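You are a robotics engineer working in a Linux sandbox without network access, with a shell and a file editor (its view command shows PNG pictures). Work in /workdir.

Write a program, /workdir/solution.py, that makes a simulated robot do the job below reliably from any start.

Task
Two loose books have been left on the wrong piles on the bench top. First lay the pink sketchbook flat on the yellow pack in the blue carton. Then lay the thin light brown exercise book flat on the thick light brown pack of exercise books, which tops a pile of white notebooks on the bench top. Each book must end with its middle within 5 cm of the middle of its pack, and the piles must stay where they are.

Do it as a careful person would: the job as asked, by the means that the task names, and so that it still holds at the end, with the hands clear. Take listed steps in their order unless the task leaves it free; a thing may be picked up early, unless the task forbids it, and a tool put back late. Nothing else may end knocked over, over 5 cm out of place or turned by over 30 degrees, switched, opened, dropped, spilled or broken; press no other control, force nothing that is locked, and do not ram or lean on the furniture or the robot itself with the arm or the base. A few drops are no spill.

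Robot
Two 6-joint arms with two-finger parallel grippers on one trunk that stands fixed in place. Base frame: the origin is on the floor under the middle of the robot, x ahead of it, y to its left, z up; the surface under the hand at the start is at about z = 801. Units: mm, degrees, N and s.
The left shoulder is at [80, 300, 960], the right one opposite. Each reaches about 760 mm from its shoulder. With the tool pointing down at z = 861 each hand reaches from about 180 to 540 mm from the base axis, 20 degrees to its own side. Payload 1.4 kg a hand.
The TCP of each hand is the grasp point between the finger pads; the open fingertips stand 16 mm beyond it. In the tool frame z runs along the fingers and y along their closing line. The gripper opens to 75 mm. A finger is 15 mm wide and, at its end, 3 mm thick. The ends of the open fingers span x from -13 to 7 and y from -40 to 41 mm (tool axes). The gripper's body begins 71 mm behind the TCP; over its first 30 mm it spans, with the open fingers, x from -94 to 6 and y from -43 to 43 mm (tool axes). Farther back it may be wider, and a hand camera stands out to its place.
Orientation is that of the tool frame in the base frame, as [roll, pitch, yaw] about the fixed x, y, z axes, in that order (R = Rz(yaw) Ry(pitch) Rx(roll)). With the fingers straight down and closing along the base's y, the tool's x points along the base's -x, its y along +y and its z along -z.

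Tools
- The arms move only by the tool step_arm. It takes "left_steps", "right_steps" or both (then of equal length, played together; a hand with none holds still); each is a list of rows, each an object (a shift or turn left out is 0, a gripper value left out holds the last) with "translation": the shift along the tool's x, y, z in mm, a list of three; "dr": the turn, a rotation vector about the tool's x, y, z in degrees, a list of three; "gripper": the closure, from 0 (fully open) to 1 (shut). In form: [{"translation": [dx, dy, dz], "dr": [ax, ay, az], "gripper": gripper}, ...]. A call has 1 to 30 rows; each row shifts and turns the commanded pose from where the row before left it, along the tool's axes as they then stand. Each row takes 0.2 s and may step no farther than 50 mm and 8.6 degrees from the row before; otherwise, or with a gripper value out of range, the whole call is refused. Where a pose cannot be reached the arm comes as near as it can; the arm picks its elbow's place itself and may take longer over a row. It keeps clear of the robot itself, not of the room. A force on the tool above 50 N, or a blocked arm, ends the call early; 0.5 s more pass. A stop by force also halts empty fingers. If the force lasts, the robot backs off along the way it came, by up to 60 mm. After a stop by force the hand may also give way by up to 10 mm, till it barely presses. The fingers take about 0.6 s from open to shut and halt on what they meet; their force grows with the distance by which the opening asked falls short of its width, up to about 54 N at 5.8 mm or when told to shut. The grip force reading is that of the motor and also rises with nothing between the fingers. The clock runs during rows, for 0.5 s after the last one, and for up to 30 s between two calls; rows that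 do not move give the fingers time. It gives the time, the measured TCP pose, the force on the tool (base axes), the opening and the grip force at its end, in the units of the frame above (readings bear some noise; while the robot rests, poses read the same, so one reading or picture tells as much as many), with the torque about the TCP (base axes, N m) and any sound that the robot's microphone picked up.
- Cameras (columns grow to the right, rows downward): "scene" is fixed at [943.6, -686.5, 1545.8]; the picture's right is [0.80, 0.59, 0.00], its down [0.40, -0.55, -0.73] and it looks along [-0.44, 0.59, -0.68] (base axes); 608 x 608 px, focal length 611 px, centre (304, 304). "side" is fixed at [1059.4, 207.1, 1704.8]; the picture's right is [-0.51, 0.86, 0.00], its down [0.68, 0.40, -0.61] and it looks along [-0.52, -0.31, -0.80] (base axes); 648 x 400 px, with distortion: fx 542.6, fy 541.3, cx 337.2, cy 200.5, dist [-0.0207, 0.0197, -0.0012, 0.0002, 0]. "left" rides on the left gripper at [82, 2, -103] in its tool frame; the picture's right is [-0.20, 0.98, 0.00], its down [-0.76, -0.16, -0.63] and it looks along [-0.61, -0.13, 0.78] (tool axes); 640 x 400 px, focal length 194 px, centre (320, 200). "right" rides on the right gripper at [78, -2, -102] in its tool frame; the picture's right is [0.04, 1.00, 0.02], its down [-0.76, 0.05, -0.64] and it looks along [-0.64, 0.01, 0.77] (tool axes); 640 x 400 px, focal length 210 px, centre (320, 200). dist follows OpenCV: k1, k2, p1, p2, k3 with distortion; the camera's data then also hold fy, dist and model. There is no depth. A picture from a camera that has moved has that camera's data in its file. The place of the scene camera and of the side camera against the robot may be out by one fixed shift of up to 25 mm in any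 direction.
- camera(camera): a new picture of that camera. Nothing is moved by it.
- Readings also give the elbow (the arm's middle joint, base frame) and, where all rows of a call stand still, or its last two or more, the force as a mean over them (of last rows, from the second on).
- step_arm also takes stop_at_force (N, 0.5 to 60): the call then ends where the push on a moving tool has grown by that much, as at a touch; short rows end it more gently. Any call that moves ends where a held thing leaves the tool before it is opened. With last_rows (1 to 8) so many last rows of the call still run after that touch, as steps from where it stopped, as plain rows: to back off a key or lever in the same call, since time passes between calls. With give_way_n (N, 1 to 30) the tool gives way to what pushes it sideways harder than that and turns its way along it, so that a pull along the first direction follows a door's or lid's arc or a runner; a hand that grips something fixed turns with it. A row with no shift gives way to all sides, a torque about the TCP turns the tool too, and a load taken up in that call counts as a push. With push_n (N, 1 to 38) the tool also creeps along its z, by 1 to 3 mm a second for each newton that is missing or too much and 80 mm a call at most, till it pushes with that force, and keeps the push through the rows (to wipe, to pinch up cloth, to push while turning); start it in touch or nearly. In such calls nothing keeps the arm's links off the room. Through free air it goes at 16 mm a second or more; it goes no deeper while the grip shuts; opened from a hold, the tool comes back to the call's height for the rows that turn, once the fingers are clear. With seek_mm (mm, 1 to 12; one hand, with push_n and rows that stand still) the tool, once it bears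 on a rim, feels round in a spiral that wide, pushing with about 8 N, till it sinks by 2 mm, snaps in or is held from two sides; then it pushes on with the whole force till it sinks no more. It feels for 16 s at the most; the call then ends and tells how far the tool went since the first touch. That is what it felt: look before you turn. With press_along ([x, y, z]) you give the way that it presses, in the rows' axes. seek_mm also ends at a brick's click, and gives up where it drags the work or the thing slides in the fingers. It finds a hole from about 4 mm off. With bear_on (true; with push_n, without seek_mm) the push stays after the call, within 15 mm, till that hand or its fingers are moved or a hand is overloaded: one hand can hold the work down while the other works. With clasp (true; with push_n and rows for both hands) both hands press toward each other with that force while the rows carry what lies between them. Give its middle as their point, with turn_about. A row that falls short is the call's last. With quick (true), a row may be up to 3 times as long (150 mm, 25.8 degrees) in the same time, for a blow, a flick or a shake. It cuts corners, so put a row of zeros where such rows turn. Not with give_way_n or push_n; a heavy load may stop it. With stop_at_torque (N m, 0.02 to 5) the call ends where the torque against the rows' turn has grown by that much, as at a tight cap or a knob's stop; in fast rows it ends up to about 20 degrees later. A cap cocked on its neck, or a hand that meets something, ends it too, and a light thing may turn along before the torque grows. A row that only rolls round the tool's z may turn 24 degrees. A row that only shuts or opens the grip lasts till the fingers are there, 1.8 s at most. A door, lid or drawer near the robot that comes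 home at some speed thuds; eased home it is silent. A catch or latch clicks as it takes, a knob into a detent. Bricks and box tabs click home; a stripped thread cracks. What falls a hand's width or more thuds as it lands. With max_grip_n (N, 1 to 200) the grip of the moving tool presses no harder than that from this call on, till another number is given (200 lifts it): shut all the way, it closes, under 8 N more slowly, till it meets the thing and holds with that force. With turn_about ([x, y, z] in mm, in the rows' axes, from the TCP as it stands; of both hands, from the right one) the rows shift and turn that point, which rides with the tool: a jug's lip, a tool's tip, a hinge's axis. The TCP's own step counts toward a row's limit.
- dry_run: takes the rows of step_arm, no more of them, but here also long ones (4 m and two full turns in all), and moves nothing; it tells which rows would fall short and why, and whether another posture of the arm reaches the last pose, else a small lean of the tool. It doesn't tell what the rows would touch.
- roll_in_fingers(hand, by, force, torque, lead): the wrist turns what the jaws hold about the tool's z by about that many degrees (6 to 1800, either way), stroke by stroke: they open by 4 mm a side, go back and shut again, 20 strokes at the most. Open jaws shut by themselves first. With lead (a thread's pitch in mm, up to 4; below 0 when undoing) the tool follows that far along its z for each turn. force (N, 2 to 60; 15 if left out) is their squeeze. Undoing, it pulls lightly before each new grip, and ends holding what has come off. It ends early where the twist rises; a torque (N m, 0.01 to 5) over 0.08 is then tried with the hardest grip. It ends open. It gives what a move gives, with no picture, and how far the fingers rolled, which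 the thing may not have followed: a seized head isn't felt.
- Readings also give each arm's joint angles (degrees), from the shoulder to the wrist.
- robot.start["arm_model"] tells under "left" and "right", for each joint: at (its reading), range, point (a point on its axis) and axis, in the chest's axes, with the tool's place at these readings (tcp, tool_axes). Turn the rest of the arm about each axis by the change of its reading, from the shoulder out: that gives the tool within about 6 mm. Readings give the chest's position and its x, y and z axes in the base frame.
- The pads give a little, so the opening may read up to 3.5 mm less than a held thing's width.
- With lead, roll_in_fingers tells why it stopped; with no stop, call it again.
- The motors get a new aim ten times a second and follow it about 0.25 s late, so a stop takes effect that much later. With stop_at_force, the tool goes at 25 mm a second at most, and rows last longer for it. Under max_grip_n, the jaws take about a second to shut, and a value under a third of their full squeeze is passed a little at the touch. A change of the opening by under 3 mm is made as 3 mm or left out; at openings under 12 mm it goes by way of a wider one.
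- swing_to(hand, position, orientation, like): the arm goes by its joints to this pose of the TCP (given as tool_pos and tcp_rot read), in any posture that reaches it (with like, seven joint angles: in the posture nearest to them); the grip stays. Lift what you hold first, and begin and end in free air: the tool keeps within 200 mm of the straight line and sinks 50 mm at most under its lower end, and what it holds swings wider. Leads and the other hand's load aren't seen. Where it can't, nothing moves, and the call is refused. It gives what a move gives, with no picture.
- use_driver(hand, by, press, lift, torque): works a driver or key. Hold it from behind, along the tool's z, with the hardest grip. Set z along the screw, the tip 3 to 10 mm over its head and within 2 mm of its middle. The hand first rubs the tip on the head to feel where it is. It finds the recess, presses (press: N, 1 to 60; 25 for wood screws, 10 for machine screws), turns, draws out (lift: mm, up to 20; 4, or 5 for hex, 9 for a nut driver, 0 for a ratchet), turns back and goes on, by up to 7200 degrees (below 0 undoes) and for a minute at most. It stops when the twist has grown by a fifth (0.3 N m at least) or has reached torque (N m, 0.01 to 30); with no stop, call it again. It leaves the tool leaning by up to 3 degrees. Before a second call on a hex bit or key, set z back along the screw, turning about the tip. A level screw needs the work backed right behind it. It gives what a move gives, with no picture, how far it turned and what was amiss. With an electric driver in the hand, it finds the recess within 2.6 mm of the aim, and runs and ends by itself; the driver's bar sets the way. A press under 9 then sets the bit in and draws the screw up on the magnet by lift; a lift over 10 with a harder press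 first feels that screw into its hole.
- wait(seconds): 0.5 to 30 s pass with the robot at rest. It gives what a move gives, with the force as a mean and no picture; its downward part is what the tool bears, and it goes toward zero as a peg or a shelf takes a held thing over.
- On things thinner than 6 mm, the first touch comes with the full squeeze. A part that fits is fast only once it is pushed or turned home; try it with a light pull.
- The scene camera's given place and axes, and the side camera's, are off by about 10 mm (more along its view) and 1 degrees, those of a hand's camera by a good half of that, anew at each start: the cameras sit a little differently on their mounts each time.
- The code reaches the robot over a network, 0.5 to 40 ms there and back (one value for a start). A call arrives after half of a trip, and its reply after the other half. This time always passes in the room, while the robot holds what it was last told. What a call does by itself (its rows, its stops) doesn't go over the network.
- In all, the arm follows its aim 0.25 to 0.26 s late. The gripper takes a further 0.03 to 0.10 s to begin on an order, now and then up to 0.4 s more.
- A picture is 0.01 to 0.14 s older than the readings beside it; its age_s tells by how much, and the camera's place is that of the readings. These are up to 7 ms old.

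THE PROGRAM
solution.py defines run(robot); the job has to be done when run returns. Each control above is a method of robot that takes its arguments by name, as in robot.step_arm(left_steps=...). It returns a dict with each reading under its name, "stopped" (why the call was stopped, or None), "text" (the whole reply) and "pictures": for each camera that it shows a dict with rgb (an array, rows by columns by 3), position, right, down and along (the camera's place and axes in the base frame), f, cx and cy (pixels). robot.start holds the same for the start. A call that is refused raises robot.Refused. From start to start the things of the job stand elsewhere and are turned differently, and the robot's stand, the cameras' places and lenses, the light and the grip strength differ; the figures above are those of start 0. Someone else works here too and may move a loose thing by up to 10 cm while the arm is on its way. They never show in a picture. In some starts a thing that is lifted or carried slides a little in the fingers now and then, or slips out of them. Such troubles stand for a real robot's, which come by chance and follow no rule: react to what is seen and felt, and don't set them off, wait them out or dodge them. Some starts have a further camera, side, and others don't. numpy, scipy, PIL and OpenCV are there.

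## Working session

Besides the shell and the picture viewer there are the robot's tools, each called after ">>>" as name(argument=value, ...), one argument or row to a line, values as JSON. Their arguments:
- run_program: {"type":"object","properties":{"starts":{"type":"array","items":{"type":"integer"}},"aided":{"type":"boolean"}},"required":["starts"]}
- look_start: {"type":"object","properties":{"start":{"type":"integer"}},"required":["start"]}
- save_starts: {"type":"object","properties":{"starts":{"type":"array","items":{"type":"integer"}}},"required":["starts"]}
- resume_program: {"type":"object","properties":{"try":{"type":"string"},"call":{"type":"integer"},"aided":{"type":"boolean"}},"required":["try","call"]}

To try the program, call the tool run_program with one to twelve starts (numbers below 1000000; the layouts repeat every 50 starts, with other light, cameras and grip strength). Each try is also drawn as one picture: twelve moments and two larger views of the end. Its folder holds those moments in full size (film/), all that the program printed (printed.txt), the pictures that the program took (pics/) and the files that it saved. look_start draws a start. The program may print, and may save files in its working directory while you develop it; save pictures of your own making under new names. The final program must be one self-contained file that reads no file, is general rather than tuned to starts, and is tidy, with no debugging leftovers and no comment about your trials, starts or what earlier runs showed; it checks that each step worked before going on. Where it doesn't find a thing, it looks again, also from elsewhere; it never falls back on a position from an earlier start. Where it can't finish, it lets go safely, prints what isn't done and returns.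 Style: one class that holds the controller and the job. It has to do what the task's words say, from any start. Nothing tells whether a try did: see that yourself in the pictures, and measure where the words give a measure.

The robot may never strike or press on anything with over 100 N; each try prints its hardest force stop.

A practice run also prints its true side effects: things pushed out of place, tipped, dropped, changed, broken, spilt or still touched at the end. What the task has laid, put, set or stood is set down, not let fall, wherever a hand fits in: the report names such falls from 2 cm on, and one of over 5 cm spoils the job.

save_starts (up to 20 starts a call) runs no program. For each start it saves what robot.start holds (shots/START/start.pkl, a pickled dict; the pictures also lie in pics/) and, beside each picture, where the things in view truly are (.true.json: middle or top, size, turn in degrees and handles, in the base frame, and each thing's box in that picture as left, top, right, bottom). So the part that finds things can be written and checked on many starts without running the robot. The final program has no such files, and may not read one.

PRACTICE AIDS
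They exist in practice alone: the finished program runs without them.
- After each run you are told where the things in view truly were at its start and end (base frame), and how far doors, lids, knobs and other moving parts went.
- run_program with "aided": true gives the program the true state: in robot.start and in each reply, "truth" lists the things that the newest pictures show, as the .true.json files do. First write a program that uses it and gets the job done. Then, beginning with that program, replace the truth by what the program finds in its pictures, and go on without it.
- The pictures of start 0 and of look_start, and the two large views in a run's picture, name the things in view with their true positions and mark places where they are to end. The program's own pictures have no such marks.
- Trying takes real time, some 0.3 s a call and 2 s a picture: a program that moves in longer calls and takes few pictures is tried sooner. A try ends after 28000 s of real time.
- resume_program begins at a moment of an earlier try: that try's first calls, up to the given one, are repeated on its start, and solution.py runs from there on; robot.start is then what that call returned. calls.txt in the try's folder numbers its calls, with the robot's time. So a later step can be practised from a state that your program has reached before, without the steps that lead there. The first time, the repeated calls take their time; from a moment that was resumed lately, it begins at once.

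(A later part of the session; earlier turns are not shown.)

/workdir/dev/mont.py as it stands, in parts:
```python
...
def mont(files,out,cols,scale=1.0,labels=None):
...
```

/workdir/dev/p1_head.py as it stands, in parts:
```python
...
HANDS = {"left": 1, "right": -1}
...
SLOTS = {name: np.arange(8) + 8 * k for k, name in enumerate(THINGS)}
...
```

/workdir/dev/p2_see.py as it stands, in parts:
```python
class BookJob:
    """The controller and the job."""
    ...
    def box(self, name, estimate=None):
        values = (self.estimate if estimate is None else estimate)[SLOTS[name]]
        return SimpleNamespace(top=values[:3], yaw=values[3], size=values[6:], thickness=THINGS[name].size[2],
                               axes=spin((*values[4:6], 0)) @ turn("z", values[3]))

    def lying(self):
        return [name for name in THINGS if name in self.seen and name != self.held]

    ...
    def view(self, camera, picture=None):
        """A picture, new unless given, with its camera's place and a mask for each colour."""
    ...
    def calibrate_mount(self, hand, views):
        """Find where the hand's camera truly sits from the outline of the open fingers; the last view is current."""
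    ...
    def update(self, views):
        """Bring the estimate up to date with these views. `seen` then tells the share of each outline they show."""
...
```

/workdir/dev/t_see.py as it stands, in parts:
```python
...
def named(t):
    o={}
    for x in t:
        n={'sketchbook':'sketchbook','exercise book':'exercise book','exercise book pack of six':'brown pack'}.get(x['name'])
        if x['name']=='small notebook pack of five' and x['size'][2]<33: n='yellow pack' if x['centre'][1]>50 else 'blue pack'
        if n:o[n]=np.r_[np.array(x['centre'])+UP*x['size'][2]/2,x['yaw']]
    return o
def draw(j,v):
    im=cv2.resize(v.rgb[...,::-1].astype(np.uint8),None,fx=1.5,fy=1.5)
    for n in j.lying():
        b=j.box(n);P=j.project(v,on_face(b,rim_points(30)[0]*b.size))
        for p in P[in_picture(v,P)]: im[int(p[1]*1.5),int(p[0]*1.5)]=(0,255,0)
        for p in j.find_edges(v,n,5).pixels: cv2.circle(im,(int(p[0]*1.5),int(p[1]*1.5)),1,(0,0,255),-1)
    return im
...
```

```bash
cd /workdir; cat dev/kin.py; cat dev/proto.py; cat dev/geo.py dev/mont.py; tail -80 solution.py
```

```text
import math, pickle
from types import SimpleNamespace
import numpy as np, cv2
from scipy.spatial.transform import Rotation

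UP = np.array([0.0, 0.0, 1.0])
HANDS = {"left": 1, "right": -1}

# Arm geometry (mm, degrees). Joints: swing, shoulder, elbow, wrist pitch, wrist yaw, roll.
SWING_AXIS = np.array([60.0, 300.0])
SHOULDER_OUT, SHOULDER_Z = 20.0, 960.0
UPPER_ARM, FOREARM, FOREARM_BEND = 264.0, 252.3, 13.75
WRIST_LINK, HAND_LENGTH, HAND_OFFSET = 74.0, 166.0, 44.0
JOINT_LOW = np.array([-100.0, -88.0, 20.0, -88.0, -88.0, -118.0])
JOINT_HIGH = np.array([100.0, 118.0, 175.0, 88.0, 88.0, 118.0])
LEVEL_TOOL = np.array([[0.0, 0.0, 1.0], [0.0, 1.0, 0.0], [-1.0, 0.0, 0.0]])
FINGERTIP = np.array([-3.0, 0.0, 16.0])
FULL_GAP = 75.0


def turn(axis, degrees):
    c, s = math.cos(math.radians(degrees)), math.sin(math.radians(degrees))
    if axis == "y":
        return np.array([[c, 0.0, s], [0.0, 1.0, 0.0], [-s, 0.0, c]])
    return np.array([[c, -s, 0.0], [s, c, 0.0], [0.0, 0.0, 1.0]])


def towards(degrees):
    return turn("z", degrees)[:, 0]


def bearing(vector):
    return math.degrees(math.atan2(vector[1], vector[0]))


def wrap(degrees, period=360.0):
    return (degrees + period / 2) % period - period / 2


def tool_axes(heading, pitch, roll):
    return turn("z", heading) @ turn("y", pitch) @ LEVEL_TOOL @ turn("z", roll)


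def arm_base(hand):
    return np.array([SWING_AXIS[0], SWING_AXIS[1] * HANDS[hand], SHOULDER_Z])


def arm_chain(hand, joints):
    swing, shoulder, elbow, pitch, yaw, roll = joints
    plane = turn("z", swing)
    point = arm_base(hand) + SHOULDER_OUT * plane[:, 0]
    points = []
    slope = shoulder + elbow + pitch - 90
    for length, down in ((UPPER_ARM, shoulder - 90), (FOREARM, shoulder + elbow - 90 - FOREARM_BEND), (WRIST_LINK, slope)):
        point = point + length * (plane @ turn("y", down))[:, 0]
        points.append(point)
    axes = plane @ turn("y", slope) @ turn("z", yaw) @ LEVEL_TOOL @ turn("z", roll)
    return points, (point + axes @ (HAND_OFFSET, 0.0, HAND_LENGTH), axes)


def arm_joints(hand, pose):
    position, axes = pose
    wrist = position - axes @ (HAND_OFFSET, 0.0, HAND_LENGTH) - arm_base(hand)
    swing = bearing(wrist)
    local = turn("z", -swing) @ axes
    yaw = math.degrees(math.asin(np.clip(local[1, 2], -1, 1)))
    slope = math.degrees(math.atan2(-local[2, 2], local[0, 2]))
    roll = bearing(((turn("y", slope) @ turn("z", yaw) @ LEVEL_TOOL).T @ local)[:, 0])
    out = math.hypot(wrist[0], wrist[1]) - SHOULDER_OUT - WRIST_LINK * math.cos(math.radians(slope))
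    up = wrist[2] + WRIST_LINK * math.sin(math.radians(slope))
    cosine = (out ** 2 + up ** 2 - UPPER_ARM ** 2 - FOREARM ** 2) / (2 * UPPER_ARM * FOREARM)
    bend = math.acos(np.clip(cosine, -1, 1))
    shoulder = math.degrees(math.atan2(out, up) - math.atan2(FOREARM * math.sin(bend), UPPER_ARM + FOREARM * math.cos(bend)))
    elbow = math.degrees(bend) + FOREARM_BEND
    return np.array([swing, shoulder, elbow, slope + 90 - shoulder - elbow, yaw, roll])


def joint_margin(hand, pose):
    joints = arm_joints(hand, pose)
    return min((joints - JOINT_LOW).min(), (JOINT_HIGH - joints).min())


JOINT_STIFFNESS = np.array([80.0, 80.0, 80.0, 10.0, 10.0, 10.0])


def joint_give(hand, joints, force):
    """How far beyond `joints` the motors must aim for the fingertips to exert `force`."""
    def tip(angles):
        position, axes = arm_chain(hand, angles)[1]
        return position + axes @ FINGERTIP
    levers = np.array([tip(joints + step) - tip(joints - step) for step in np.eye(6) / 2]) / math.radians(1) / 1000
    return np.degrees(levers @ force / JOINT_STIFFNESS)

class Job:
    def __init__(s, robot):
        s.r = robot; s.last = robot.start; s.log = []
        s.aim = {h: s.pose(h) for h in HANDS}
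        s.things = {}
        s.note(robot.start, 'start')
    def pose(s, h):
        return np.array(s.last[h+'_tool_pos']), Rotation.from_euler('xyz', s.last[h+'_tcp_rot'], degrees=True).as_matrix()
    def note(s, r, tag):
        if 'clock' in r: s.last = r
        for x in r.get('truth') or []:
            n = {'sketchbook':'sketch','exercise book':'book','exercise book pack of six':'brown'}.get(x['name'])
            if x['name']=='small notebook pack of five' and x['size'][2]<33:
                n = 'yellow' if x['centre'][1]>50 else 'blue'
            if n: s.things[n] = SimpleNamespace(top=np.array(x['centre'])+UP*x['size'][2]/2, yaw=x['yaw'], size=np.array(x['size']), tilt=x['tilt'])
        s.log.append((tag, r, {k:v for k,v in s.last.items() if k not in('pictures','text')}, {k:dict(vars(v)) for k,v in s.things.items()}))
    def follow(s, h, poses, grip=None, tag='', **kw):
        rows=[]; p0,R0=s.aim[h]
        for k,(p,R) in enumerate(poses):
            row={'translation':(R0.T@(p-p0)).tolist(),'dr':Rotation.from_matrix(R0.T@R).as_rotvec(degrees=True).tolist()}
            if grip is not None: row['gripper']=float(grip if np.isscalar(grip) else grip[k])
            rows.append(row); p0,R0=p,R
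            if joint_margin(h,(p,R))<0: print('LIMIT',arm_joints(h,(p,R)))
        s.aim[h]=(p0,R0)
        for k in range(0,len(rows),30):
            r=s.r.step_arm(**{h+'_steps':rows[k:k+30]},**kw); s.note(r,'move')
            if r['stopped']: break
        pm,Rm=s.pose(h)
        print(tag,h,'t',r['clock'],'at',pm,'err',(pm-p0).round(1),Rotation.from_matrix(Rm@R0.T).as_rotvec(degrees=True).round(1),'F',r[h+'_ft_force'],'gap',r[h+'_finger_gap'],r[h+'_finger_force'],r['stopped'] or '',[ (k,r[k]) for k in r if k not in s.r.start and 'allow' not in k] or '')
        if r['stopped'] or 'push_n' in kw: s.aim[h]=s.pose(h)
        return r
    def line(s,h,p,R=None,mm=30,deg=7,**kw):
        p0,R0=s.aim[h]; R=R0 if R is None else R
        rv=Rotation.from_matrix(R0.T@R).as_rotvec()
        n=int(max(1,np.ceil(np.linalg.norm(p-p0)/mm),np.ceil(np.degrees(np.linalg.norm(rv))/deg)))
        return s.follow(h,[(p0+(p-p0)*t,R0@Rotation.from_rotvec(rv*t).as_matrix()) for t in np.arange(1,n+1)/n],**kw)
    def swing(s,h,q,**kw):
        q0=arm_joints(h,s.aim[h]); q=np.array(q,float)
        for n in range(1,200):
            P=[arm_chain(h,q0+(q-q0)*t)[1] for t in np.arange(n+1)/n]
            if all(np.linalg.norm(a[0]-b[0])<40 and Rotation.from_matrix(a[1].T@b[1]).magnitude()<.14 for a,b in zip(P,P[1:])): break
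        return s.follow(h,P[1:],**kw)
    def pic(s,c,tag):
        try: s.note(s.r.camera(camera=c),tag)
        except s.r.Refused: pass
    def show(s,*names):
        print('   ',' | '.join(f"{n} {s.things[n].top} {s.things[n].yaw} tilt {s.things[n].tilt}" for n in names))
    def tuck(s,h):
        s.swing(h,(0,-40,110,70,0,0),tag='tuck',grip=0)
    def begin(s):
        for h,sg in HANDS.items():
            p,R=s.aim[h]
            s.line(h,np.array([min(p[0]-10,300),p[1],max(p[2],1000)]))
            s.swing(h,(-20*sg,10,55,80,0,0)); s.pic(h,'survey'); s.tuck(h)
        s.pic('scene','survey'); s.pic('side','survey')
    def overhang(s,b,pk,n):
        a=np.radians(bearing(n)-b.yaw); half=(abs(np.cos(a))*b.size[0]+abs(np.sin(a))*b.size[1])/2
        e=b.top+n*half
        for d in range(0,200):
            l=turn('z',-pk.yaw)@(e+n*(100-d)-pk.top)
            if (abs(l[:2])<pk.size[:2]/2).all(): return d-100,half
        return 100,half
    def slide(s,h,name,under,n,dist,mode):
        b=s.things[name]; pk=s.things[under]
        oh,half=s.overhang(b,pk,n)
        touch=b.top+n*(half-38-15)
        head=bearing(touch-arm_base(h))
        for pitch in (50,45,40,35,32):
            R=tool_axes(head,pitch,90*HANDS[h]); p=touch-R@FINGERTIP+UP*2
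            if joint_margin(h,(p+UP*30,R))>5: break
        print('slide',dist,'pitch',pitch,'mode',mode)
        s.swing(h,arm_joints(h,(p+UP*90-towards(head)*110,R)),grip=1); s.pic(h,'preslide')
        s.line(h,p+UP*25)
        s.line(h,p+UP*15,mm=5,tag='hover')
        s.line(h,p-UP*25,mm=3,stop_at_force=3,tag='touch')
        s.pic(h,'touch'); s.show(name,under); print('expected z',p[2])
        c=s.aim[h][0]
        if mode==0:
            s.line(h,c+n*dist,mm=6,push_n=3,press_along=(s.aim[h][1].T@-UP).tolist(),tag='drag')
        else:
            s.line(h,c-UP*8,tag='press')
            for k in (1,2,3): s.line(h,c-UP*8+n*dist*k/3,mm=6,tag='drag')
        s.line(h,s.aim[h][0]+UP*50,tag='up')
        s.line(h,p+UP*90-towards(head)*150,R); s.pic(h,'postslide'); s.show(name,under)
    def transfer(s,h,name,under,goal):
        b=s.things[name]; pk=s.things[under]
        direct=bearing(b.top-arm_base(h))
        k=min(range(4),key=lambda k:abs(wrap(b.yaw+90*k+180-direct*0.4)))
        for attempt in range(3):
            b=s.things[name]; pk=s.things[under]
            n=towards(b.yaw+90*k)
            oh,half=s.overhang(b,pk,n); print('overhang',oh)
            if oh>=30: break
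            s.slide(h,name,under,n,40-oh,int(s.r.start['pictures']['scene']['f'])%2)
        head=bearing(-n); head=head+np.clip(wrap(direct*0.4-head),-20,20)
        d=towards(head); reach=half/abs(d@n)
        edge=b.top-UP*b.size[2]/2-d*reach
        for pitch in (10,15,20,25):
            R=tool_axes(head,pitch,90*HANDS[h]); p=edge+R[:,2]*26-R@FINGERTIP
            if joint_margin(h,(p-d*45,R))>3: break
        print('grasp head',head,'pitch',pitch)
        s.swing(h,arm_joints(h,(p-d*70+UP*150,R)),grip=0.5)
        s.line(h,p-d*70+UP*70); s.pic(h,'pregrasp'); s.pic('scene','pregrasp'); s.show(name,under)
        s.line(h,p-d*45,tag='front')
        s.line(h,p,mm=10,tag='in'); s.pic(h,'in'); s.show(name,under)
        rise=2*reach*np.sin(np.radians(pitch))
        s.follow(h,[(p+UP*rise*t,R) for t in np.linspace(0,1,8)],grip=np.linspace(.6,1,8),tag='close')
        s.line(h,p+UP*rise,tag='hold'); s.pic(h,'closed'); s.show(name,under)
        g=s.things[goal]
        z=max(g.top[2],b.top[2])+rise+25
        s.line(h,np.r_[p[:2],z],mm=15,tag='lift'); s.pic(h,'lift'); s.show(name,under)
        arm=reach-10
        direct=bearing(g.top-arm_base(h))
        best=None
        for p2 in (10,15,20):
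            for hd in range(-60,61,10):
                R2=tool_axes(hd,p2,90*HANDS[h]); P=g.top-towards(hd)*arm+UP*((arm+reach)*np.sin(np.radians(p2))+b.size[2]/2)
                c=abs(hd)*.2+abs(hd-direct)*.1+p2+10*max(0,8-joint_margin(h,(P-towards(hd)*20,R2)))
                if best is None or c<best[0]: best=(c,hd,p2,P,R2)
        _,hd,p2,P,R2=best; d2=towards(hd); print('place head',hd,'pitch',p2)
        s.line(h,P+UP*22-d2*20,R2,mm=20,deg=4,tag='carry'); s.pic(h,'over'); s.pic('scene','over'); s.show(name,goal)
        s.line(h,P,mm=8,tag='down'); s.pic(h,'down'); s.show(name,goal)
        R3=tool_axes(hd,30,90*HANDS[h]); tip=g.top-d2*(arm-16)+UP*5
        gap=34; up3=R3[:,1]*np.sign(R3[2,1])
        P3=tip+up3*gap/2-R3@FINGERTIP
        rv=Rotation.from_matrix(R2.T@R3).as_rotvec(); T=np.arange(1,11)/10
        s.follow(h,[(P+(P3-P)*t,R2@Rotation.from_rotvec(rv*t).as_matrix()) for t in T],grip=1-np.interp(T,[0,.7],[b.size[2]+4,gap])/75,tag='release')
        s.pic(h,'released'); s.show(name,goal)
        s.line(h,P3-d2*50+UP*4,mm=10,tag='out')
        s.line(h,P3-d2*60+UP*90); s.pic(h,'after'); s.show(name,goal)
        s.tuck(h); s.pic('scene','after'); s.pic('side','after'); s.show(name,goal)

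def run(robot):
    np.set_printoptions(precision=1,suppress=True)
    j=Job(robot)
    try:
        j.begin()
        j.transfer('left','sketch','brown','yellow')
        j.transfer('right','book','blue','brown')
    finally:
        pickle.dump(j.log,open('log.pkl','wb'))
import pickle,json,numpy as np,cv2,sys
sys.path.insert(0,'dev')
from mont import *
def proj(c,P):
    d=np.atleast_2d(P)-c['position']; z=d@c['along']
    return np.c_[c['cx']+c['f']*(d@c['right'])/z,c['cy']+c['f']*(d@c['down'])/z]
def alltruth(i):
    t=[]
    for c in ['scene','side','left','right']:
        for x in json.load(open(f'/workdir/shots/{i}/pics/000_{c}.true.json'))['things']:
            if not any(y['name']==x['name'] and y['centre']==x['centre'] for y in t): t.append(x)
    return t
if __name__=='__main__':
  ims=[];rel=[]
  for i in range(40):
    t=alltruth(i); c=[x for x in t if x['name']=='display carton'][0]
    a=np.radians(c['yaw']+90);R=np.array([[np.cos(a),np.sin(a),0],[-np.sin(a),np.cos(a),0],[0,0,1]])
    rel.append(np.r_[R@(np.array(t[1]['centre'])-c['centre']),R@(np.array(t[3]['centre'])-c['centre']),R@(np.array(t[2]['centre'])-c['centre']),(t[1]['yaw']-c['yaw']+90)%180-90])
    h=[x for x in t if 'pull handle' in x['name']]
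    if h and i<8: print(i,(R@(np.array(h[0]['handles'][0])-c['centre'])).round())
  print(np.min(rel,0).round(),np.max(rel,0).round())
  for i,cam in [(13,'scene'),(17,'scene'),(16,'scene'),(38,'scene')]:
    s=pickle.load(open(f'shots/{i}/start.pkl','rb'));p=s['pictures'][cam]
    t=alltruth(i); c=[x for x in t if x['name']=='display carton'][0]
    a=np.radians(c['yaw']+90);R=np.array([[np.cos(a),np.sin(a),0],[-np.sin(a),np.cos(a),0],[0,0,1]])
    im=cv2.resize(p['rgb'][...,::-1],None,fx=2,fy=2)
    g=np.array(c['centre'])+R.T@[68,195,122];a=R[1]
    for k in range(-120,121,20):
        u=proj(p,g+k*a)[0]*2; cv2.circle(im,tuple(u.astype(int)),2,(0,255,0) if k%100 else (0,255,255),-1)
    y=t[1];yw=np.radians(y['yaw']);ex=np.array([np.cos(yw),np.sin(yw),0]);ey=np.array([-ex[1],ex[0],0])
    C=np.array([np.array(y['centre'])+[0,0,15]+ex*75*a_+ey*105*b for a_,b in[(1,1),(1,-1),(-1,-1),(-1,1)]])
    cv2.polylines(im,[(proj(p,C)*2).astype(np.int32)],True,(0,255,0))
    u=(proj(p,g)[0]*2).astype(int);x0=np.clip(u[0]-250,0,716);y0=np.clip(u[1]-250,0,816)
    ims.append(im[y0:y0+400,x0:x0+500])
  mont(ims,'dev/m.png',2)
import sys,cv2,numpy as np
def mont(files,out,cols,scale=1.0,labels=None):
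    ims=[cv2.imread(f) if isinstance(f,str) else f for f in files]
    ims=[cv2.resize(i,None,fx=scale,fy=scale,interpolation=cv2.INTER_AREA if scale<1 else cv2.INTER_CUBIC) for i in ims]
    h=max(i.shape[0] for i in ims); w=max(i.shape[1] for i in ims)
    rows=(len(ims)+cols-1)//cols
    M=np.zeros((rows*h,cols*w,3),np.uint8)
    for k,i in enumerate(ims):
        i=i.copy()
        if labels: cv2.putText(i,str(labels[k]),(4,16),0,0.6,(0,255,0),2)
        M[k//cols*h:k//cols*h+i.shape[0],k%cols*w:k%cols*w+i.shape[1]]=i
    cv2.imwrite(out,M)
        for pitch in (10,15,20,25):
            R=tool_axes(head,pitch,90*HANDS[h]); p=edge+R[:,2]*26-R@FINGERTIP
            if joint_margin(h,(p-d*45,R))>3: break
        print('grasp head',head,'pitch',pitch)
        s.swing(h,arm_joints(h,(p-d*70+UP*150,R)),grip=0.5)
        s.line(h,p-d*70+UP*70); s.pic(h,'pregrasp'); s.pic('scene','pregrasp'); s.show(name,under)
        s.line(h,p-d*45,tag='front')
        s.line(h,p,mm=10,tag='in'); s.pic(h,'in'); s.show(name,under)
        rise=2*reach*np.sin(np.radians(pitch))
        s.follow(h,[(p+UP*rise*t,R) for t in np.linspace(0,1,8)],grip=np.linspace(.6,1,8),tag='close')
        s.line(h,p+UP*rise,tag='hold'); s.pic(h,'closed'); s.show(name,under)
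        g=s.things[goal]
        z=max(g.top[2],b.top[2])+rise+25
        s.line(h,np.r_[p[:2],z],mm=15,tag='lift'); s.pic(h,'lift'); s.show(name,under)
        arm=reach-10
        direct=bearing(g.top-arm_base(h))
        best=None
        for p2 in (10,15,20):
            for hd in range(-60,61,10):
                R2=tool_axes(hd,p2,90*HANDS[h]); P=g.top-towards(hd)*arm+UP*((arm+reach)*np.sin(np.radians(p2))+b.size[2]/2)
                c=abs(hd)*.2+abs(hd-direct)*.1+p2+10*max(0,8-joint_margin(h,(P-towards(hd)*20,R2)))
                if best is None or c<best[0]: best=(c,hd,p2,P,R2)
        _,hd,p2,P,R2=best; d2=towards(hd); print('place head',hd,'pitch',p2)
        s.line(h,P+UP*22-d2*20,R2,mm=20,deg=4,tag='carry'); s.pic(h,'over'); s.pic('scene','over'); s.show(name,goal)
        s.line(h,P,mm=8,tag='down'); s.pic(h,'down'); s.show(name,goal)
        R3=tool_axes(hd,30,90*HANDS[h]); tip=g.top-d2*(arm-16)+UP*5
        gap=34; up3=R3[:,1]*np.sign(R3[2,1])
        P3=tip+up3*gap/2-R3@FINGERTIP
        rv=Rotation.from_matrix(R2.T@R3).as_rotvec(); T=np.arange(1,11)/10
        s.follow(h,[(P+(P3-P)*t,R2@Rotation.from_rotvec(rv*t).as_matrix()) for t in T],grip=1-np.interp(T,[0,.7],[b.size[2]+4,gap])/75,tag='release')
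        s.pic(h,'released'); s.show(name,goal)
        s.line(h,P3-d2*50+UP*4,mm=10,tag='out')
        s.line(h,P3-d2*60+UP*90); s.pic(h,'after'); s.show(name,goal)
        s.tuck(h); s.pic('scene','after'); s.pic('side','after'); s.show(name,goal)

def run(robot):
    np.set_printoptions(precision=1,suppress=True)
    j=Job(robot)
    try:
        j.begin()
        j.transfer('left','sketch','brown','yellow')
        j.transfer('right','book','blue','brown')
    finally:
        pickle.dump(j.log,open('log.pkl','wb'))

def run(robot):
    import sys
    sys.stdout=open('out.txt','w')
    np.set_printoptions(precision=1,suppress=True,linewidth=200)
    j=Job(robot)
    try:
        j.begin()
        b=j.things['sketch']
        h='left' if b.top[1]>0 else 'right'
        direct=bearing(b.top-arm_base('left'))
        k=min(range(4),key=lambda k:abs(wrap(b.yaw+90*k+180-direct*0.4)))
        def tip():
            p,R=j.pose(h);return p+R@FINGERTIP
        for press,dist in ((3,30),(6,30),(12,30)):
            b=j.things['sketch'];n=towards(b.yaw+90*k)
            oh,half=j.overhang(b,j.things['brown'],n)
            if oh>25: dist=-dist
            touch=b.top+n*(half-38-15)
            head=bearing(touch-arm_base(h))
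            for pitch in (50,45,40,35,32):
                R=tool_axes(head,pitch,90*HANDS[h]); p=touch-R@FINGERTIP+UP*2
                if joint_margin(h,(p+UP*30,R))>10: break
            j.swing(h,arm_joints(h,(p+UP*90-towards(head)*110,R)),grip=1); j.pic(h,'preslide')
            j.line(h,p+UP*30)
            j.line(h,p,mm=6,tag='DOWN pitch %d'%pitch)
            def ff(P,F):
                q=arm_joints(h,(P,R)); return arm_chain(h,q+joint_give(h,q,F))[1]
            def rep(P): print('Q',tip()-touch,'dq',arm_joints(h,j.pose(h))-arm_joints(h,(P,R)),'ff',arm_joints(h,j.aim[h])-arm_joints(h,(P,R)),j.last[h+'_ft_force'])
            j.follow(h,[ff(p,-UP*press*t) for t in np.arange(1,6)/5],tag='PRESS');rep(p)
            Ft=n*np.sign(dist)*(press+2)*.5
            j.follow(h,[ff(p,-UP*press+Ft*t) for t in np.arange(1,4)/3]+[ff(p+n*dist*t,-UP*press+Ft) for t in np.arange(1,9)/8],tag='DRAG %d %d'%(press,dist));rep(p+n*dist)
            j.line(h,p+n*dist+UP*40,R,mm=20,deg=4)
            j.line(h,p+UP*90-towards(head)*150,R,tag='UP');j.pic(h,'postslide'); j.show('sketch','brown')
    finally:
        pickle.dump(j.log,open('log.pkl','wb'));sys.stdout.flush()
```

View /workdir/runs/004_start0/film.png

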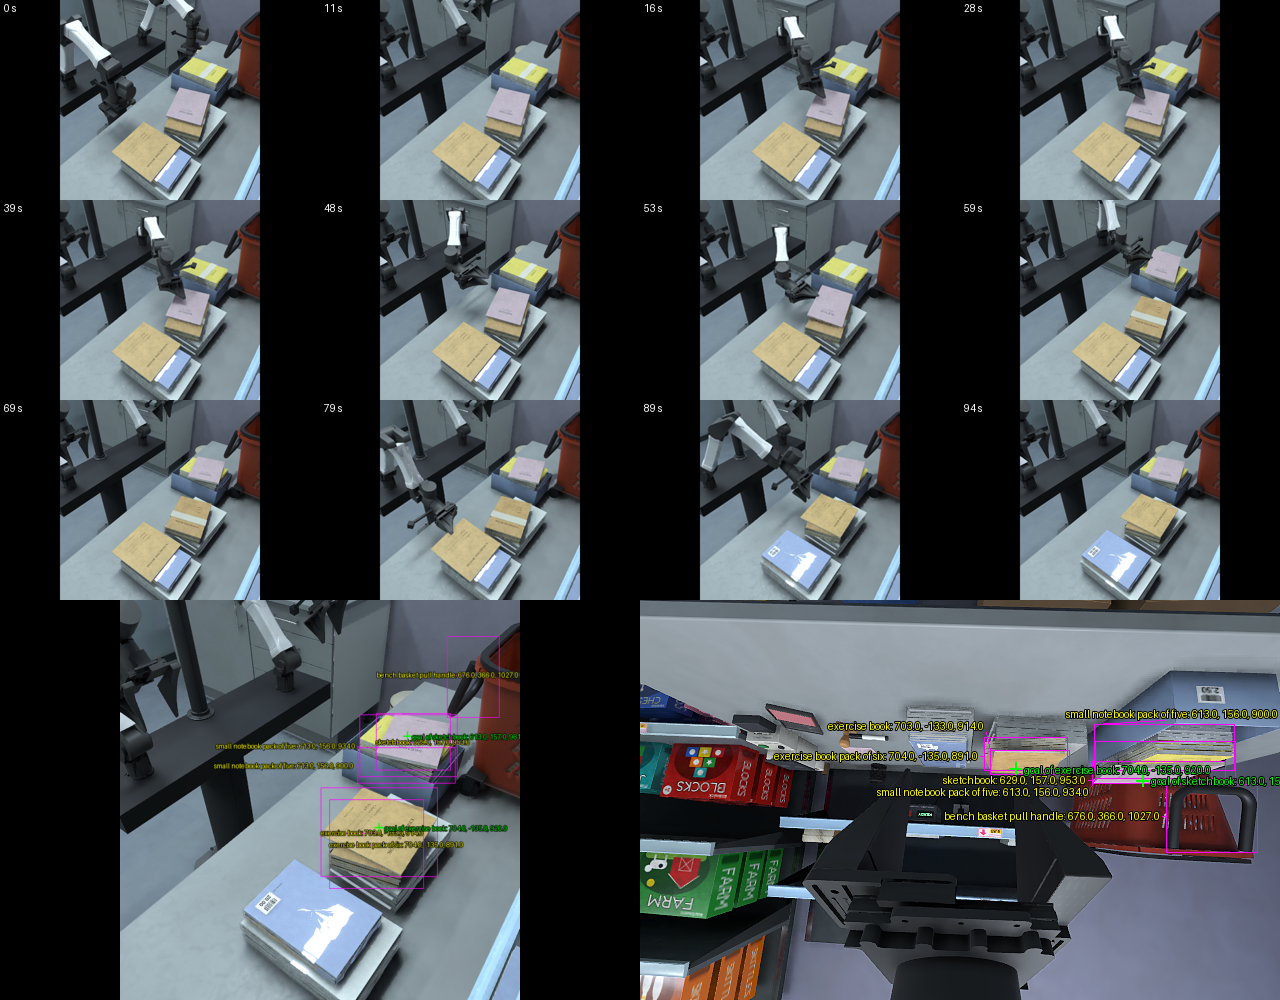

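```bash
cd /workdir; cat runs/004_start0/printed.txt | cut -c1-230 | head -70; python3 - <<'E'
import pickle
L=pickle.load(open('runs/004_start0/log.pkl','rb'))
print([(t,list(r.get('pictures',{}))) for t,r,_,_ in L if r.get('pictures')])
r=[r for t,r,_,_ in L if t=='move'][3]
print({k:v for k,v in r.items() if k not in('truth','pictures')})
print(L[0][1]['truth'][0])
E
```

```text
 left t 1.8 at [298.7 300.7 998.2] err [-1.3 -0.1 -1.8] [0.  0.7 0. ] F [-0.7, 0.3, -2.5] gap 74.9 0.0  
 left t 3.6 at [ 398.5  175.9 1156.5] err [-3.8  0.5  0.4] [-0.2 -0.1 -0. ] F [-7.5, 2.3, -9.4] gap 74.9 0.0  
tuck left t 5.4 at [ 241.5  298.7 1089.8] err [ 0.9 -1.3 -0.5] [ 0.1  0.4 -0.3] F [0.8, -3.7, 0.9] gap 74.9 0.0  
 right t 7.2 at [ 300.4 -299.8  994.3] err [ 0.4  0.7 -5.7] [-0.   0.9 -0. ] F [0.2, -0.5, -1.4] gap 74.9 0.1  
 right t 8.9 at [ 403.5 -175.5 1155.2] err [ 1.2 -0.1 -0.9] [ 0.1  0.  -0. ] F [-1.8, -1.1, -3.0] gap 74.9 0.0  
tuck right t 10.7 at [ 239.  -299.3 1091.1] err [-1.6  0.7  0.8] [-0.2 -0.   0.1] F [-0.5, 1.9, 3.5] gap 74.9 0.0  
overhang 9
slide 31 pitch 35 mode 1
 left t 14.3 at [ 551.4  -25.9 1023.5] err [-1.9  1.1  1.8] [-0.2  0.5 -0.1] F [-5.5, 3.8, -1.6] gap 0.0 37.4  
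 left t 15.9 at [643.6 -90.6 964. ] err [-1.  -2.3  7.3] [-0.5 -0.2  0.2] F [-13.2, 9.9, -2.3] gap 0.0 38.0  
hover left t 16.9 at [642.6 -89.7 947.7] err [-2.  -1.4  1. ] [0.1 0.4 0.2] F [3.9, -3.3, 1.4] gap 0.0 38.0  
touch left t 17.8 at [643.1 -88.5 944.9] err [-1.5 -0.2 38.2] [0.2 0.6 0.3] F [-6.0, 4.5, -1.1] gap 0.0 37.7 stopped in row 2 (left hand): the force on the tool changed by as much as was asked; the commanded pose now lies on the r
    sketch [675.  -92.  920.5] -164.0 tilt 0 | brown [ 696. -133.  911.] -164.0 tilt 0
expected z 931.6772229816168
press left t 18.6 at [643.  -89.5 934.8] err [-0.1 -1.  -2.1] [ 0.1 -0.4 -0.3] F [-3.2, 2.6, -0.7] gap 0.0 37.6  
drag left t 19.5 at [637.9 -89.7 935.2] err [ 4.7  1.6 -1.7] [-0.1 -0.9 -0.3] F [8.4, -5.1, 0.5] gap 0.0 37.9  
drag left t 20.4 at [628.8 -91.1 935.4] err [ 5.6  3.1 -1.5] [ 0.2 -0.8 -0.2] F [8.1, -5.1, 0.7] gap 0.0 37.8  
drag left t 21.4 at [619.  -93.8 935.5] err [ 5.7  3.2 -1.4] [ 0.1 -1.  -0.1] F [11.1, -7.9, 1.3] gap 0.0 37.9  
up left t 22.3 at [614.9 -96.  976.1] err [  1.6   1.  -10.8] [ 0.7 -0.  -0.4] F [-5.1, 4.9, -3.1] gap 0.0 37.6  
 left t 24.0 at [ 520.9   -4.2 1017.7] err [ 0.9  0.6 -4. ] [ 0.   0.2 -0.3] F [2.2, -2.3, 1.3] gap 0.0 37.4  
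    sketch [673.  -93.  920.5] -164.0 tilt 0 | brown [ 696. -133.  911.] -164.0 tilt 0
overhang 12
slide 28 pitch 35 mode 1
 left t 24.8 at [ 549.3  -26.6 1028.4] err [-2.2  1.2  6.7] [-0.9 -1.  -0. ] F [-7.8, 6.3, -1.8] gap 0.0 37.8  
 left t 26.4 at [640.3 -90.8 964.3] err [-2.4 -1.6  7.6] [-0.6 -1.1 -0.1] F [-12.6, 10.5, -2.2] gap 0.0 37.6  
hover left t 27.5 at [641.8 -90.6 959.5] err [-0.9 -1.4 12.8] [-0.8 -1.2 -0.1] F [7.7, -6.4, 2.2] gap 0.0 37.7  
touch left t 28.4 at [641.  -89.4 957.7] err [-1.7 -0.2 51. ] [-0.3 -0.6 -0.1] F [-10.3, 7.7, -1.9] gap 0.0 37.2 stopped in row 2 (left hand): the force on the tool changed by as much as was asked; the commanded pose now lies on t
    sketch [673.  -93.  920.5] -164.0 tilt 0 | brown [ 696. -133.  911.] -164.0 tilt 0
expected z 931.6772229816168
press left t 29.2 at [642.7 -90.7 959.9] err [ 1.7 -1.3 10.2] [-0.6 -0.7  0.1] F [2.0, -2.4, 2.2] gap 0.0 37.5  
drag left t 30.2 at [635.7 -89.6 936.6] err [  3.7   2.4 -13.1] [ 0.9  1.2 -0.2] F [6.6, -3.6, -0.7] gap 0.0 37.4  
drag left t 31.1 at [627.2 -93.3 939.9] err [ 4.1  1.2 -9.8] [ 0.9  0.8 -0.4] F [14.0, -10.9, 1.5] gap 0.0 37.6  
drag left t 32.1 at [618.  -95.1 939.8] err [ 3.9  2.  -9.9] [ 1.   0.9 -0.5] F [8.9, -6.6, 0.0] gap 0.0 37.8  
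up left t 33.0 at [618.1 -95.8 986.3] err [  4.    1.3 -13.4] [ 0.8  0.7 -0.5] F [-6.3, 6.0, -3.7] gap 0.0 37.4  
 left t 34.6 at [ 522.9   -5.2 1020. ] err [ 4.6  0.2 -1.7] [ 0.5  0.4 -0.2] F [5.5, -4.7, 1.0] gap 0.0 37.8  
    sketch [673.  -93.  920.5] -164.0 tilt 0 | brown [ 696. -133.  911.] -164.0 tilt 0
overhang 12
slide 28 pitch 35 mode 1
 left t 35.4 at [ 552.   -27.3 1026.1] err [0.5 0.5 4.4] [-0.4 -0.6 -0.2] F [-7.2, 4.3, -2.6] gap 0.0 38.0  
 left t 37.0 at [644.1 -90.3 966.3] err [ 1.4 -1.1  9.6] [-0.4 -0.4 -0. ] F [-14.2, 10.5, -2.6] gap 0.0 37.9  
hover left t 37.9 at [643.8 -90.4 957.7] err [ 1.1 -1.2 11. ] [-0.3 -0.2 -0. ] F [1.1, -2.3, 2.1] gap 0.0 38.0  
touch left t 38.8 at [643.7 -89.6 959.2] err [ 1.  -0.4 52.5] [-0.1  0.1  0.1] F [-8.6, 6.4, -2.7] gap 0.0 37.6 stopped in row 2 (left hand): the force on the tool changed by as much as was asked; the commanded pose now lies on th
    sketch [673.  -93.  920.5] -164.0 tilt 0 | brown [ 696. -133.  911.] -164.0 tilt 0
expected z 931.6772229816168
press left t 39.6 at [645.  -90.6 956.3] err [ 1.3 -1.   5.1] [-0.3 -0.5  0. ] F [4.1, -2.3, 2.7] gap 0.0 37.9  
drag left t 40.5 at [638.7 -90.  936. ] err [  4.    2.2 -15.2] [ 0.8  0.8 -0.2] F [9.2, -6.0, 0.5] gap 0.0 37.5  
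drag left t 41.5 at [628.9 -92.6 936.5] err [  3.1   2.1 -14.7] [ 0.9  0.7 -0.5] F [13.0, -10.7, 0.4] gap 0.0 37.5  
drag left t 42.5 at [619.3 -96.4 936.2] err [  2.5   0.9 -15. ] [ 0.9  0.8 -0.5] F [8.4, -5.3, -0.8] gap 0.0 37.5  
up left t 43.5 at [620.2 -96.  989.7] err [  3.4   1.3 -11.5] [ 0.4  0.3 -0.5] F [-4.2, 3.2, -1.8] gap 0.0 38.0  
 left t 45.0 at [ 521.1   -8.5 1011.6] err [  2.8  -3.1 -10.1] [ 0.6  0.5 -0.2] F [6.1, -6.0, 1.6] gap 0.0 37.7  
    sketch [673.  -93.  920.5] -164.0 tilt 0 | brown [ 696. -133.  911.] -164.0 tilt 0
grasp head -4.0 pitch 10
 left t 46.8 at [ 535.2  -77.7 1063.3] err [ 1.6  2.5 -1. ] [ 0.5  0.4 -0.4] F [0.3, -2.2, 0.4] gap 38.1 0.1  
 left t 48.0 at [537.2 -80.6 991.4] err [ 3.6 -0.4  7.1] [-0.2 -0.2 -0.3] F [-3.9, 5.1, 2.0] gap 38.1 0.0  
    sketch [673.  -93.  920.5] -164.0 tilt 0 | brown [ 696. -133.  911.] -164.0 tilt 0
front left t 49.2 at [560.3 -81.3 914.9] err [1.8 0.7 0.6] [ 0.   0.3 -0.2] F [-6.7, 8.0, 4.0] gap 38.1 0.1  
in left t 50.8 at [599.3 -87.3 917.5] err [-4.1 -2.2  3.2] [ 0.2 -0.2  0.1] F [-11.4, 8.5, 1.8] gap 38.1 0.1  
    sketch [680.  -94.  920.5] -165.0 tilt 0 | brown [ 702. -135.  911.] -165.0 tilt 0
close left t 53.4 at [603.7 -87.8 937.4] err [ 0.3 -2.7 -4.6] [-1.6 -1.1  0. ] F [1.2, -2.1, -1.4] gap 9.0 54.2  
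hold left t 54.1 at [603.7 -87.8 937.4] err [ 0.3 -2.7 -4.6] [-1.6 -1.2  0. ] F [0.7, -1.9, -1.3] gap 9.0 54.2  [('left_mean force', [0.44, -1.92, -1.59]), ('right_mean force', [-0.3, -0.8, -0.17])]
    sketch [685.  -95.  931.5] -165.0 tilt 5 | brown [ 704. -135.  911.] -165.0 tilt 0
lift left t 55.5 at [601.9 -84.3 964.6] err [ -1.5   0.8 -37.1] [ 2.8  3.  -0.4] F [-0.8, -1.3, -4.6] gap 8.6 54.3  
    sketch [682.  -93.  948.5] -165.0 tilt 13 | brown [ 704. -135.  911.] -165.0 tilt 0
place head 0 pitch 10
carry left t 58.7 at [526.7 151.3 989.6] err [  3.5  -4.7 -11.9] [ 0.7  1.9 -1. ] F [4.4, -3.0, -2.2] gap 8.6 53.0  
    sketch [608.  148.  979.5] -162.0 tilt 11 | yellow [613. 157. 949.] -89.0 tilt 0
down left t 60.1 at [543.6 154.3 979.2] err [ 0.4 -1.7 -0.3] [-0.7 -0.3 -0.4] F [-6.1, 1.5, 1.9] gap 8.6 53.8  
    sketch [625.  152.  973.5] -162.0 tilt 8 | yellow [613. 157. 949.] -89.0 tilt 0
release left t 62.7 at [555.7 157.2 972.9] err [ 1.9 -1.8 -3.8] [ 0.5 -0.  -0.9] F [-3.0, 0.2, -1.3] gap 33.6 0.2  
    sketch [631.  154.  962.5] -163.0 tilt 3 | yellow [613. 156. 949.] -89.0 tilt 0
[('start', ['scene', 'right', 'left', 'side']), ('survey', ['left']), ('survey', ['right']), ('survey', ['scene']), ('survey', ['side']), ('preslide', ['left']), ('touch', ['left']), ('postslide', ['left']), ('preslide', ['left']), ('touch', ['left']), ('postslide', ['left']), ('preslide', ['left']), ('touch', ['left']), ('postslide', ['left']), ('pregrasp', ['left']), ('pregrasp', ['scene']), ('in', ['left']), ('closed', ['left']), ('lift', ['left']), ('over', ['left']), ('over', ['scene']), ('down', ['left']), ('released', ['left']), ('after', ['left']), ('after', ['scene']), ('after', ['side']), ('pregrasp', ['right']), ('pregrasp', ['scene']), ('in', ['right']), ('closed', ['right']),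 ('lift', ['right']), ('over', ['right']), ('over', ['scene']), ('down', ['right']), ('released', ['right']), ('after', ['right']), ('after', ['scene']), ('after', ['side'])]
{'stopped': None, 'text': "clock: 7.2\nleft_tool_pos: [241.3, 299.5, 1089.9]\nleft_tcp_rot: [179.9, 39.6, 179.8]\nleft_ft_force: [1.1, -1.1, 3.1]\nleft_ft_torque: [0.04, 0.04, 0.01]\nleft_finger_gap: 74.9\nleft_finger_force: 0.0\nleft_joint angles: [0.4, -39.6, 0.0, 109.8, 70.1, 90.2, 0.1]\nleft_elbow: [-88.0, 301.0, 1163.0]\nright_tool_pos: [300.4, -299.8, 994.3]\nright_tcp_rot: [179.6, -0.9, 180.0]\nright_ft_force: [0.2, -0.5, -1.4]\nright_ft_torque: [-0.02, -0.03, -0.01]\nright_finger_gap: 74.9\nright_finger_force: 0.1\nright_joint angles: [-0.2, 3.5, 0.0, 97.9, 79.5, 89.6, -0.2]\nright_elbow: [96.0, -300.0, 1223.9]\nright joints allow a turn about the tool's z of: [120.0, -120.0]\nchest position: [0.1, -0.0, 960.0]\nchest axes: [[1.0, 0.0, 0.0], [0.0, 1.0, 0.0], [0.0, 0.0, 1.0]]", 'clock': 7.2, 'left_tool_pos': [241.3, 299.5, 1089.9], 'left_tcp_rot': [179.9, 39.6, 179.8], 'left_ft_force': [1.1, -1.1, 3.1], 'left_ft_torque': [0.04, 0.04, 0.01], 'left_finger_gap': 74.9, 'left_finger_force': 0.0, 'left_joint angles': [0.4, -39.6, 0.0, 109.8, 70.1, 90.2, 0.1], 'left_elbow': [-88.0, 301.0, 1163.0], 'right_tool_pos': [300.4, -299.8, 994.3], 'right_tcp_rot': [179.6, -0.9, 180.0], 'right_ft_force': [0.2, -0.5, -1.4], 'right_ft_torque': [-0.02, -0.03, -0.01], 'right_finger_gap': 74.9, 'right_finger_force': 0.1, 'right_joint angles': [-0.2, 3.5, 0.0, 97.9, 79.5, 89.6, -0.2], 'right_elbow': [96.0, -300.0, 1223.9], "right joints allow a turn about the tool's z of": [120.0, -120.0], 'chest position': [0.1, -0.0, 960.0], 'chest axes': [[1.0, 0.0, 0.0], [0.0, 1.0, 0.0], [0.0, 0.0, 1.0]]}
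{'name': 'sketchbook', 'centre': [675.0, -92.0, 916.0], 'size': [150.0, 200.0, 9.0], 'yaw': -164.0, 'tilt': 0, 'foot_top_z': [911.0, 920.0]}
```

```bash
cd /workdir/dev; cat > t_hand.py <<'E'
import sys,time,pickle
sys.argv,args=sys.argv[:1],sys.argv[1:]
from t_see import *
def rep(j,T):
    N=j.lying();m={'sketchbook':'sketch','exercise book':'book','brown pack':'brown','yellow pack':'yellow','blue pack':'blue'}
    return ' '.join(f"{n[:2]}{(j.box(n).top-T[m[n]]['top']).round().astype(int)}{j.seen[n]:.1f}" for n in N if m[n] in T)
for d in args:
    L=pickle.load(open(f'/workdir/runs/{d}/log.pkl','rb'));s=L[0][1]
    j=BookJob(SimpleNamespace(start=s));first={h:j.view(h,s['pictures'][h]) for h in HANDS}
    V=[];ims=[];lab=[];print(d)
    for tag,r,last,T in L[1:]:
        if not r.get('pictures'):continue
        c=list(r['pictures'])[0];j.readings=last
        if tag=='survey':
            v=j.view(c,r['pictures'][c]);V.append(v)
            if c in HANDS: t0=time.time();j.calibrate_mount(c,[first[c],v]);print(c,'mount',j.mount[c],round(time.time()-t0,1))
            if c=='side':
                t0=time.time();j.update(V);print('survey',rep(j,T),round(time.time()-t0,1));print('   ',[j.estimate[SLOTS[c]] for c in('left','right','scene','side')]);print('   ',[j.box(n).size for n in j.lying()])
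                ims+=[draw(j,v) for v in V[:2]];lab+=['survey']*2
        elif tag in('pregrasp','preslide','postslide') and c in HANDS and (c=='left' or d[:3]=='007'):
            v=j.view(c,r['pictures'][c]);j.update([v]);print(tag,rep(j,T),j.estimate[SLOTS[c]]);ims.append(draw(j,v));lab.append(tag)
    k=[0,1,2,len(ims)-1]
    mont([ims[i] for i in k],'m.png',2,0.8,[lab[i] for i in k])
E
python3 t_hand.py 007_start16 006_start31 004_start0
```

```text
007_start16
left mount [0.6 1.8 4.9] 0.1
right mount [-2.4  1.2 -0.5] 0.1
survey sk[-1 -1  5]1.0 ex[ 0 -2  5]1.0 ye[-3 -2  4]0.9 br[  39 -298   -5]0.3 bl[ 38 -16 -18]0.4 0.8
    [array([ 0.5,  4.8, -6. ,  3.3,  3.8,  0.6]), array([-1.8, -2. ,  2.7,  0.2,  0.8, -1.2]), array([  5.3, -16.7,   2.6,  -0. ,  -0.5,   0.5]), array([  9.7, -11.2,   6.2,  -0.1,  -0. ,   0.1])]
    [array([151.1, 200.1]), array([186.8, 183. ]), array([146.7, 207.3]), array([150. , 209.9]), array([149.9, 210. ])]
preslide sk[0 1 6]0.8 ex[ 0 -1  5]0.0 ye[-3 -2  5]0.4 br[  39 -298   -5]0.0 bl[ 39 -15 -18]0.0 [ 0.1 -1.2 -1.7  0.4  1.1 -0.7]
postslide sk[2 0 6]0.8 ex[ 0 -1  6]0.0 ye[-3 -2  5]0.4 br[  39 -298   -4]0.0 bl[ 40 -15 -18]0.0 [ 1.2 -1.  -1.   0.2  1.1 -0.2]
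preslide sk[2 1 6]0.8 ex[ 0 -1  6]0.0 ye[-3 -2  5]0.4 br[  39 -298   -4]0.0 bl[ 40 -15 -18]0.0 [ 0.1 -0.2 -0.7  0.2  0.9 -0.4]
postslide sk[4 1 6]0.8 ex[ 0 -1  6]0.0 ye[-3 -2  5]0.5 br[  39 -297   -4]0.0 bl[ 40 -15 -18]0.0 [ 2.6 -2.1 -0.6  0.   1.1 -0.1]
preslide sk[2 2 6]0.8 ex[0 0 6]0.0 ye[-3 -1  5]0.4 br[  39 -297   -4]0.0 bl[ 40 -15 -18]0.0 [ 0.9 -1.6 -0.6  0.2  0.8 -0.7]
postslide sk[-2 -3  7]0.8 ex[ 0 -1  6]0.0 ye[-5 -2  5]0.5 br[  39 -297   -4]0.0 bl[ 40 -15 -18]0.0 [ 0.4  0.   2.8 -0.5  1.8 -0.5]
006_start31
left mount [ -2.4  -6.  -12.4] 0.0
right mount [  3.3  -3.6 -14. ] 0.0
survey sk[ 3  0 -4]1.0 ex[ 4 -1 -4]1.0 ye[ 0  1 -5]0.9 br[ 2  0 -5]0.3 bl[ 3 -2 -6]0.4 0.7
    [array([-0.5,  1.3, -1. , -1.1, -0.5,  2.1]), array([ 1. ,  0.2, -1.6, -0.2, -0.3, -3.3]), array([-8.4,  0.7, 12.8, -0.4,  1.1,  0.4]), array([  2.6, -13. ,  16.1,   0.4,  -0.4,  -0.2])]
    [array([151.7, 201.7]), array([182. , 186.9]), array([147.7, 208.3]), array([147.6, 210. ]), array([148.3, 210. ])]Traceback (most recent call last):
  File "/workdir/dev/t_hand.py", line 23, in <module>
    mont([ims[i] for i in k],'m.png',2,0.8,[lab[i] for i in k])
          ~~~^^^
IndexError: list index out of range
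```

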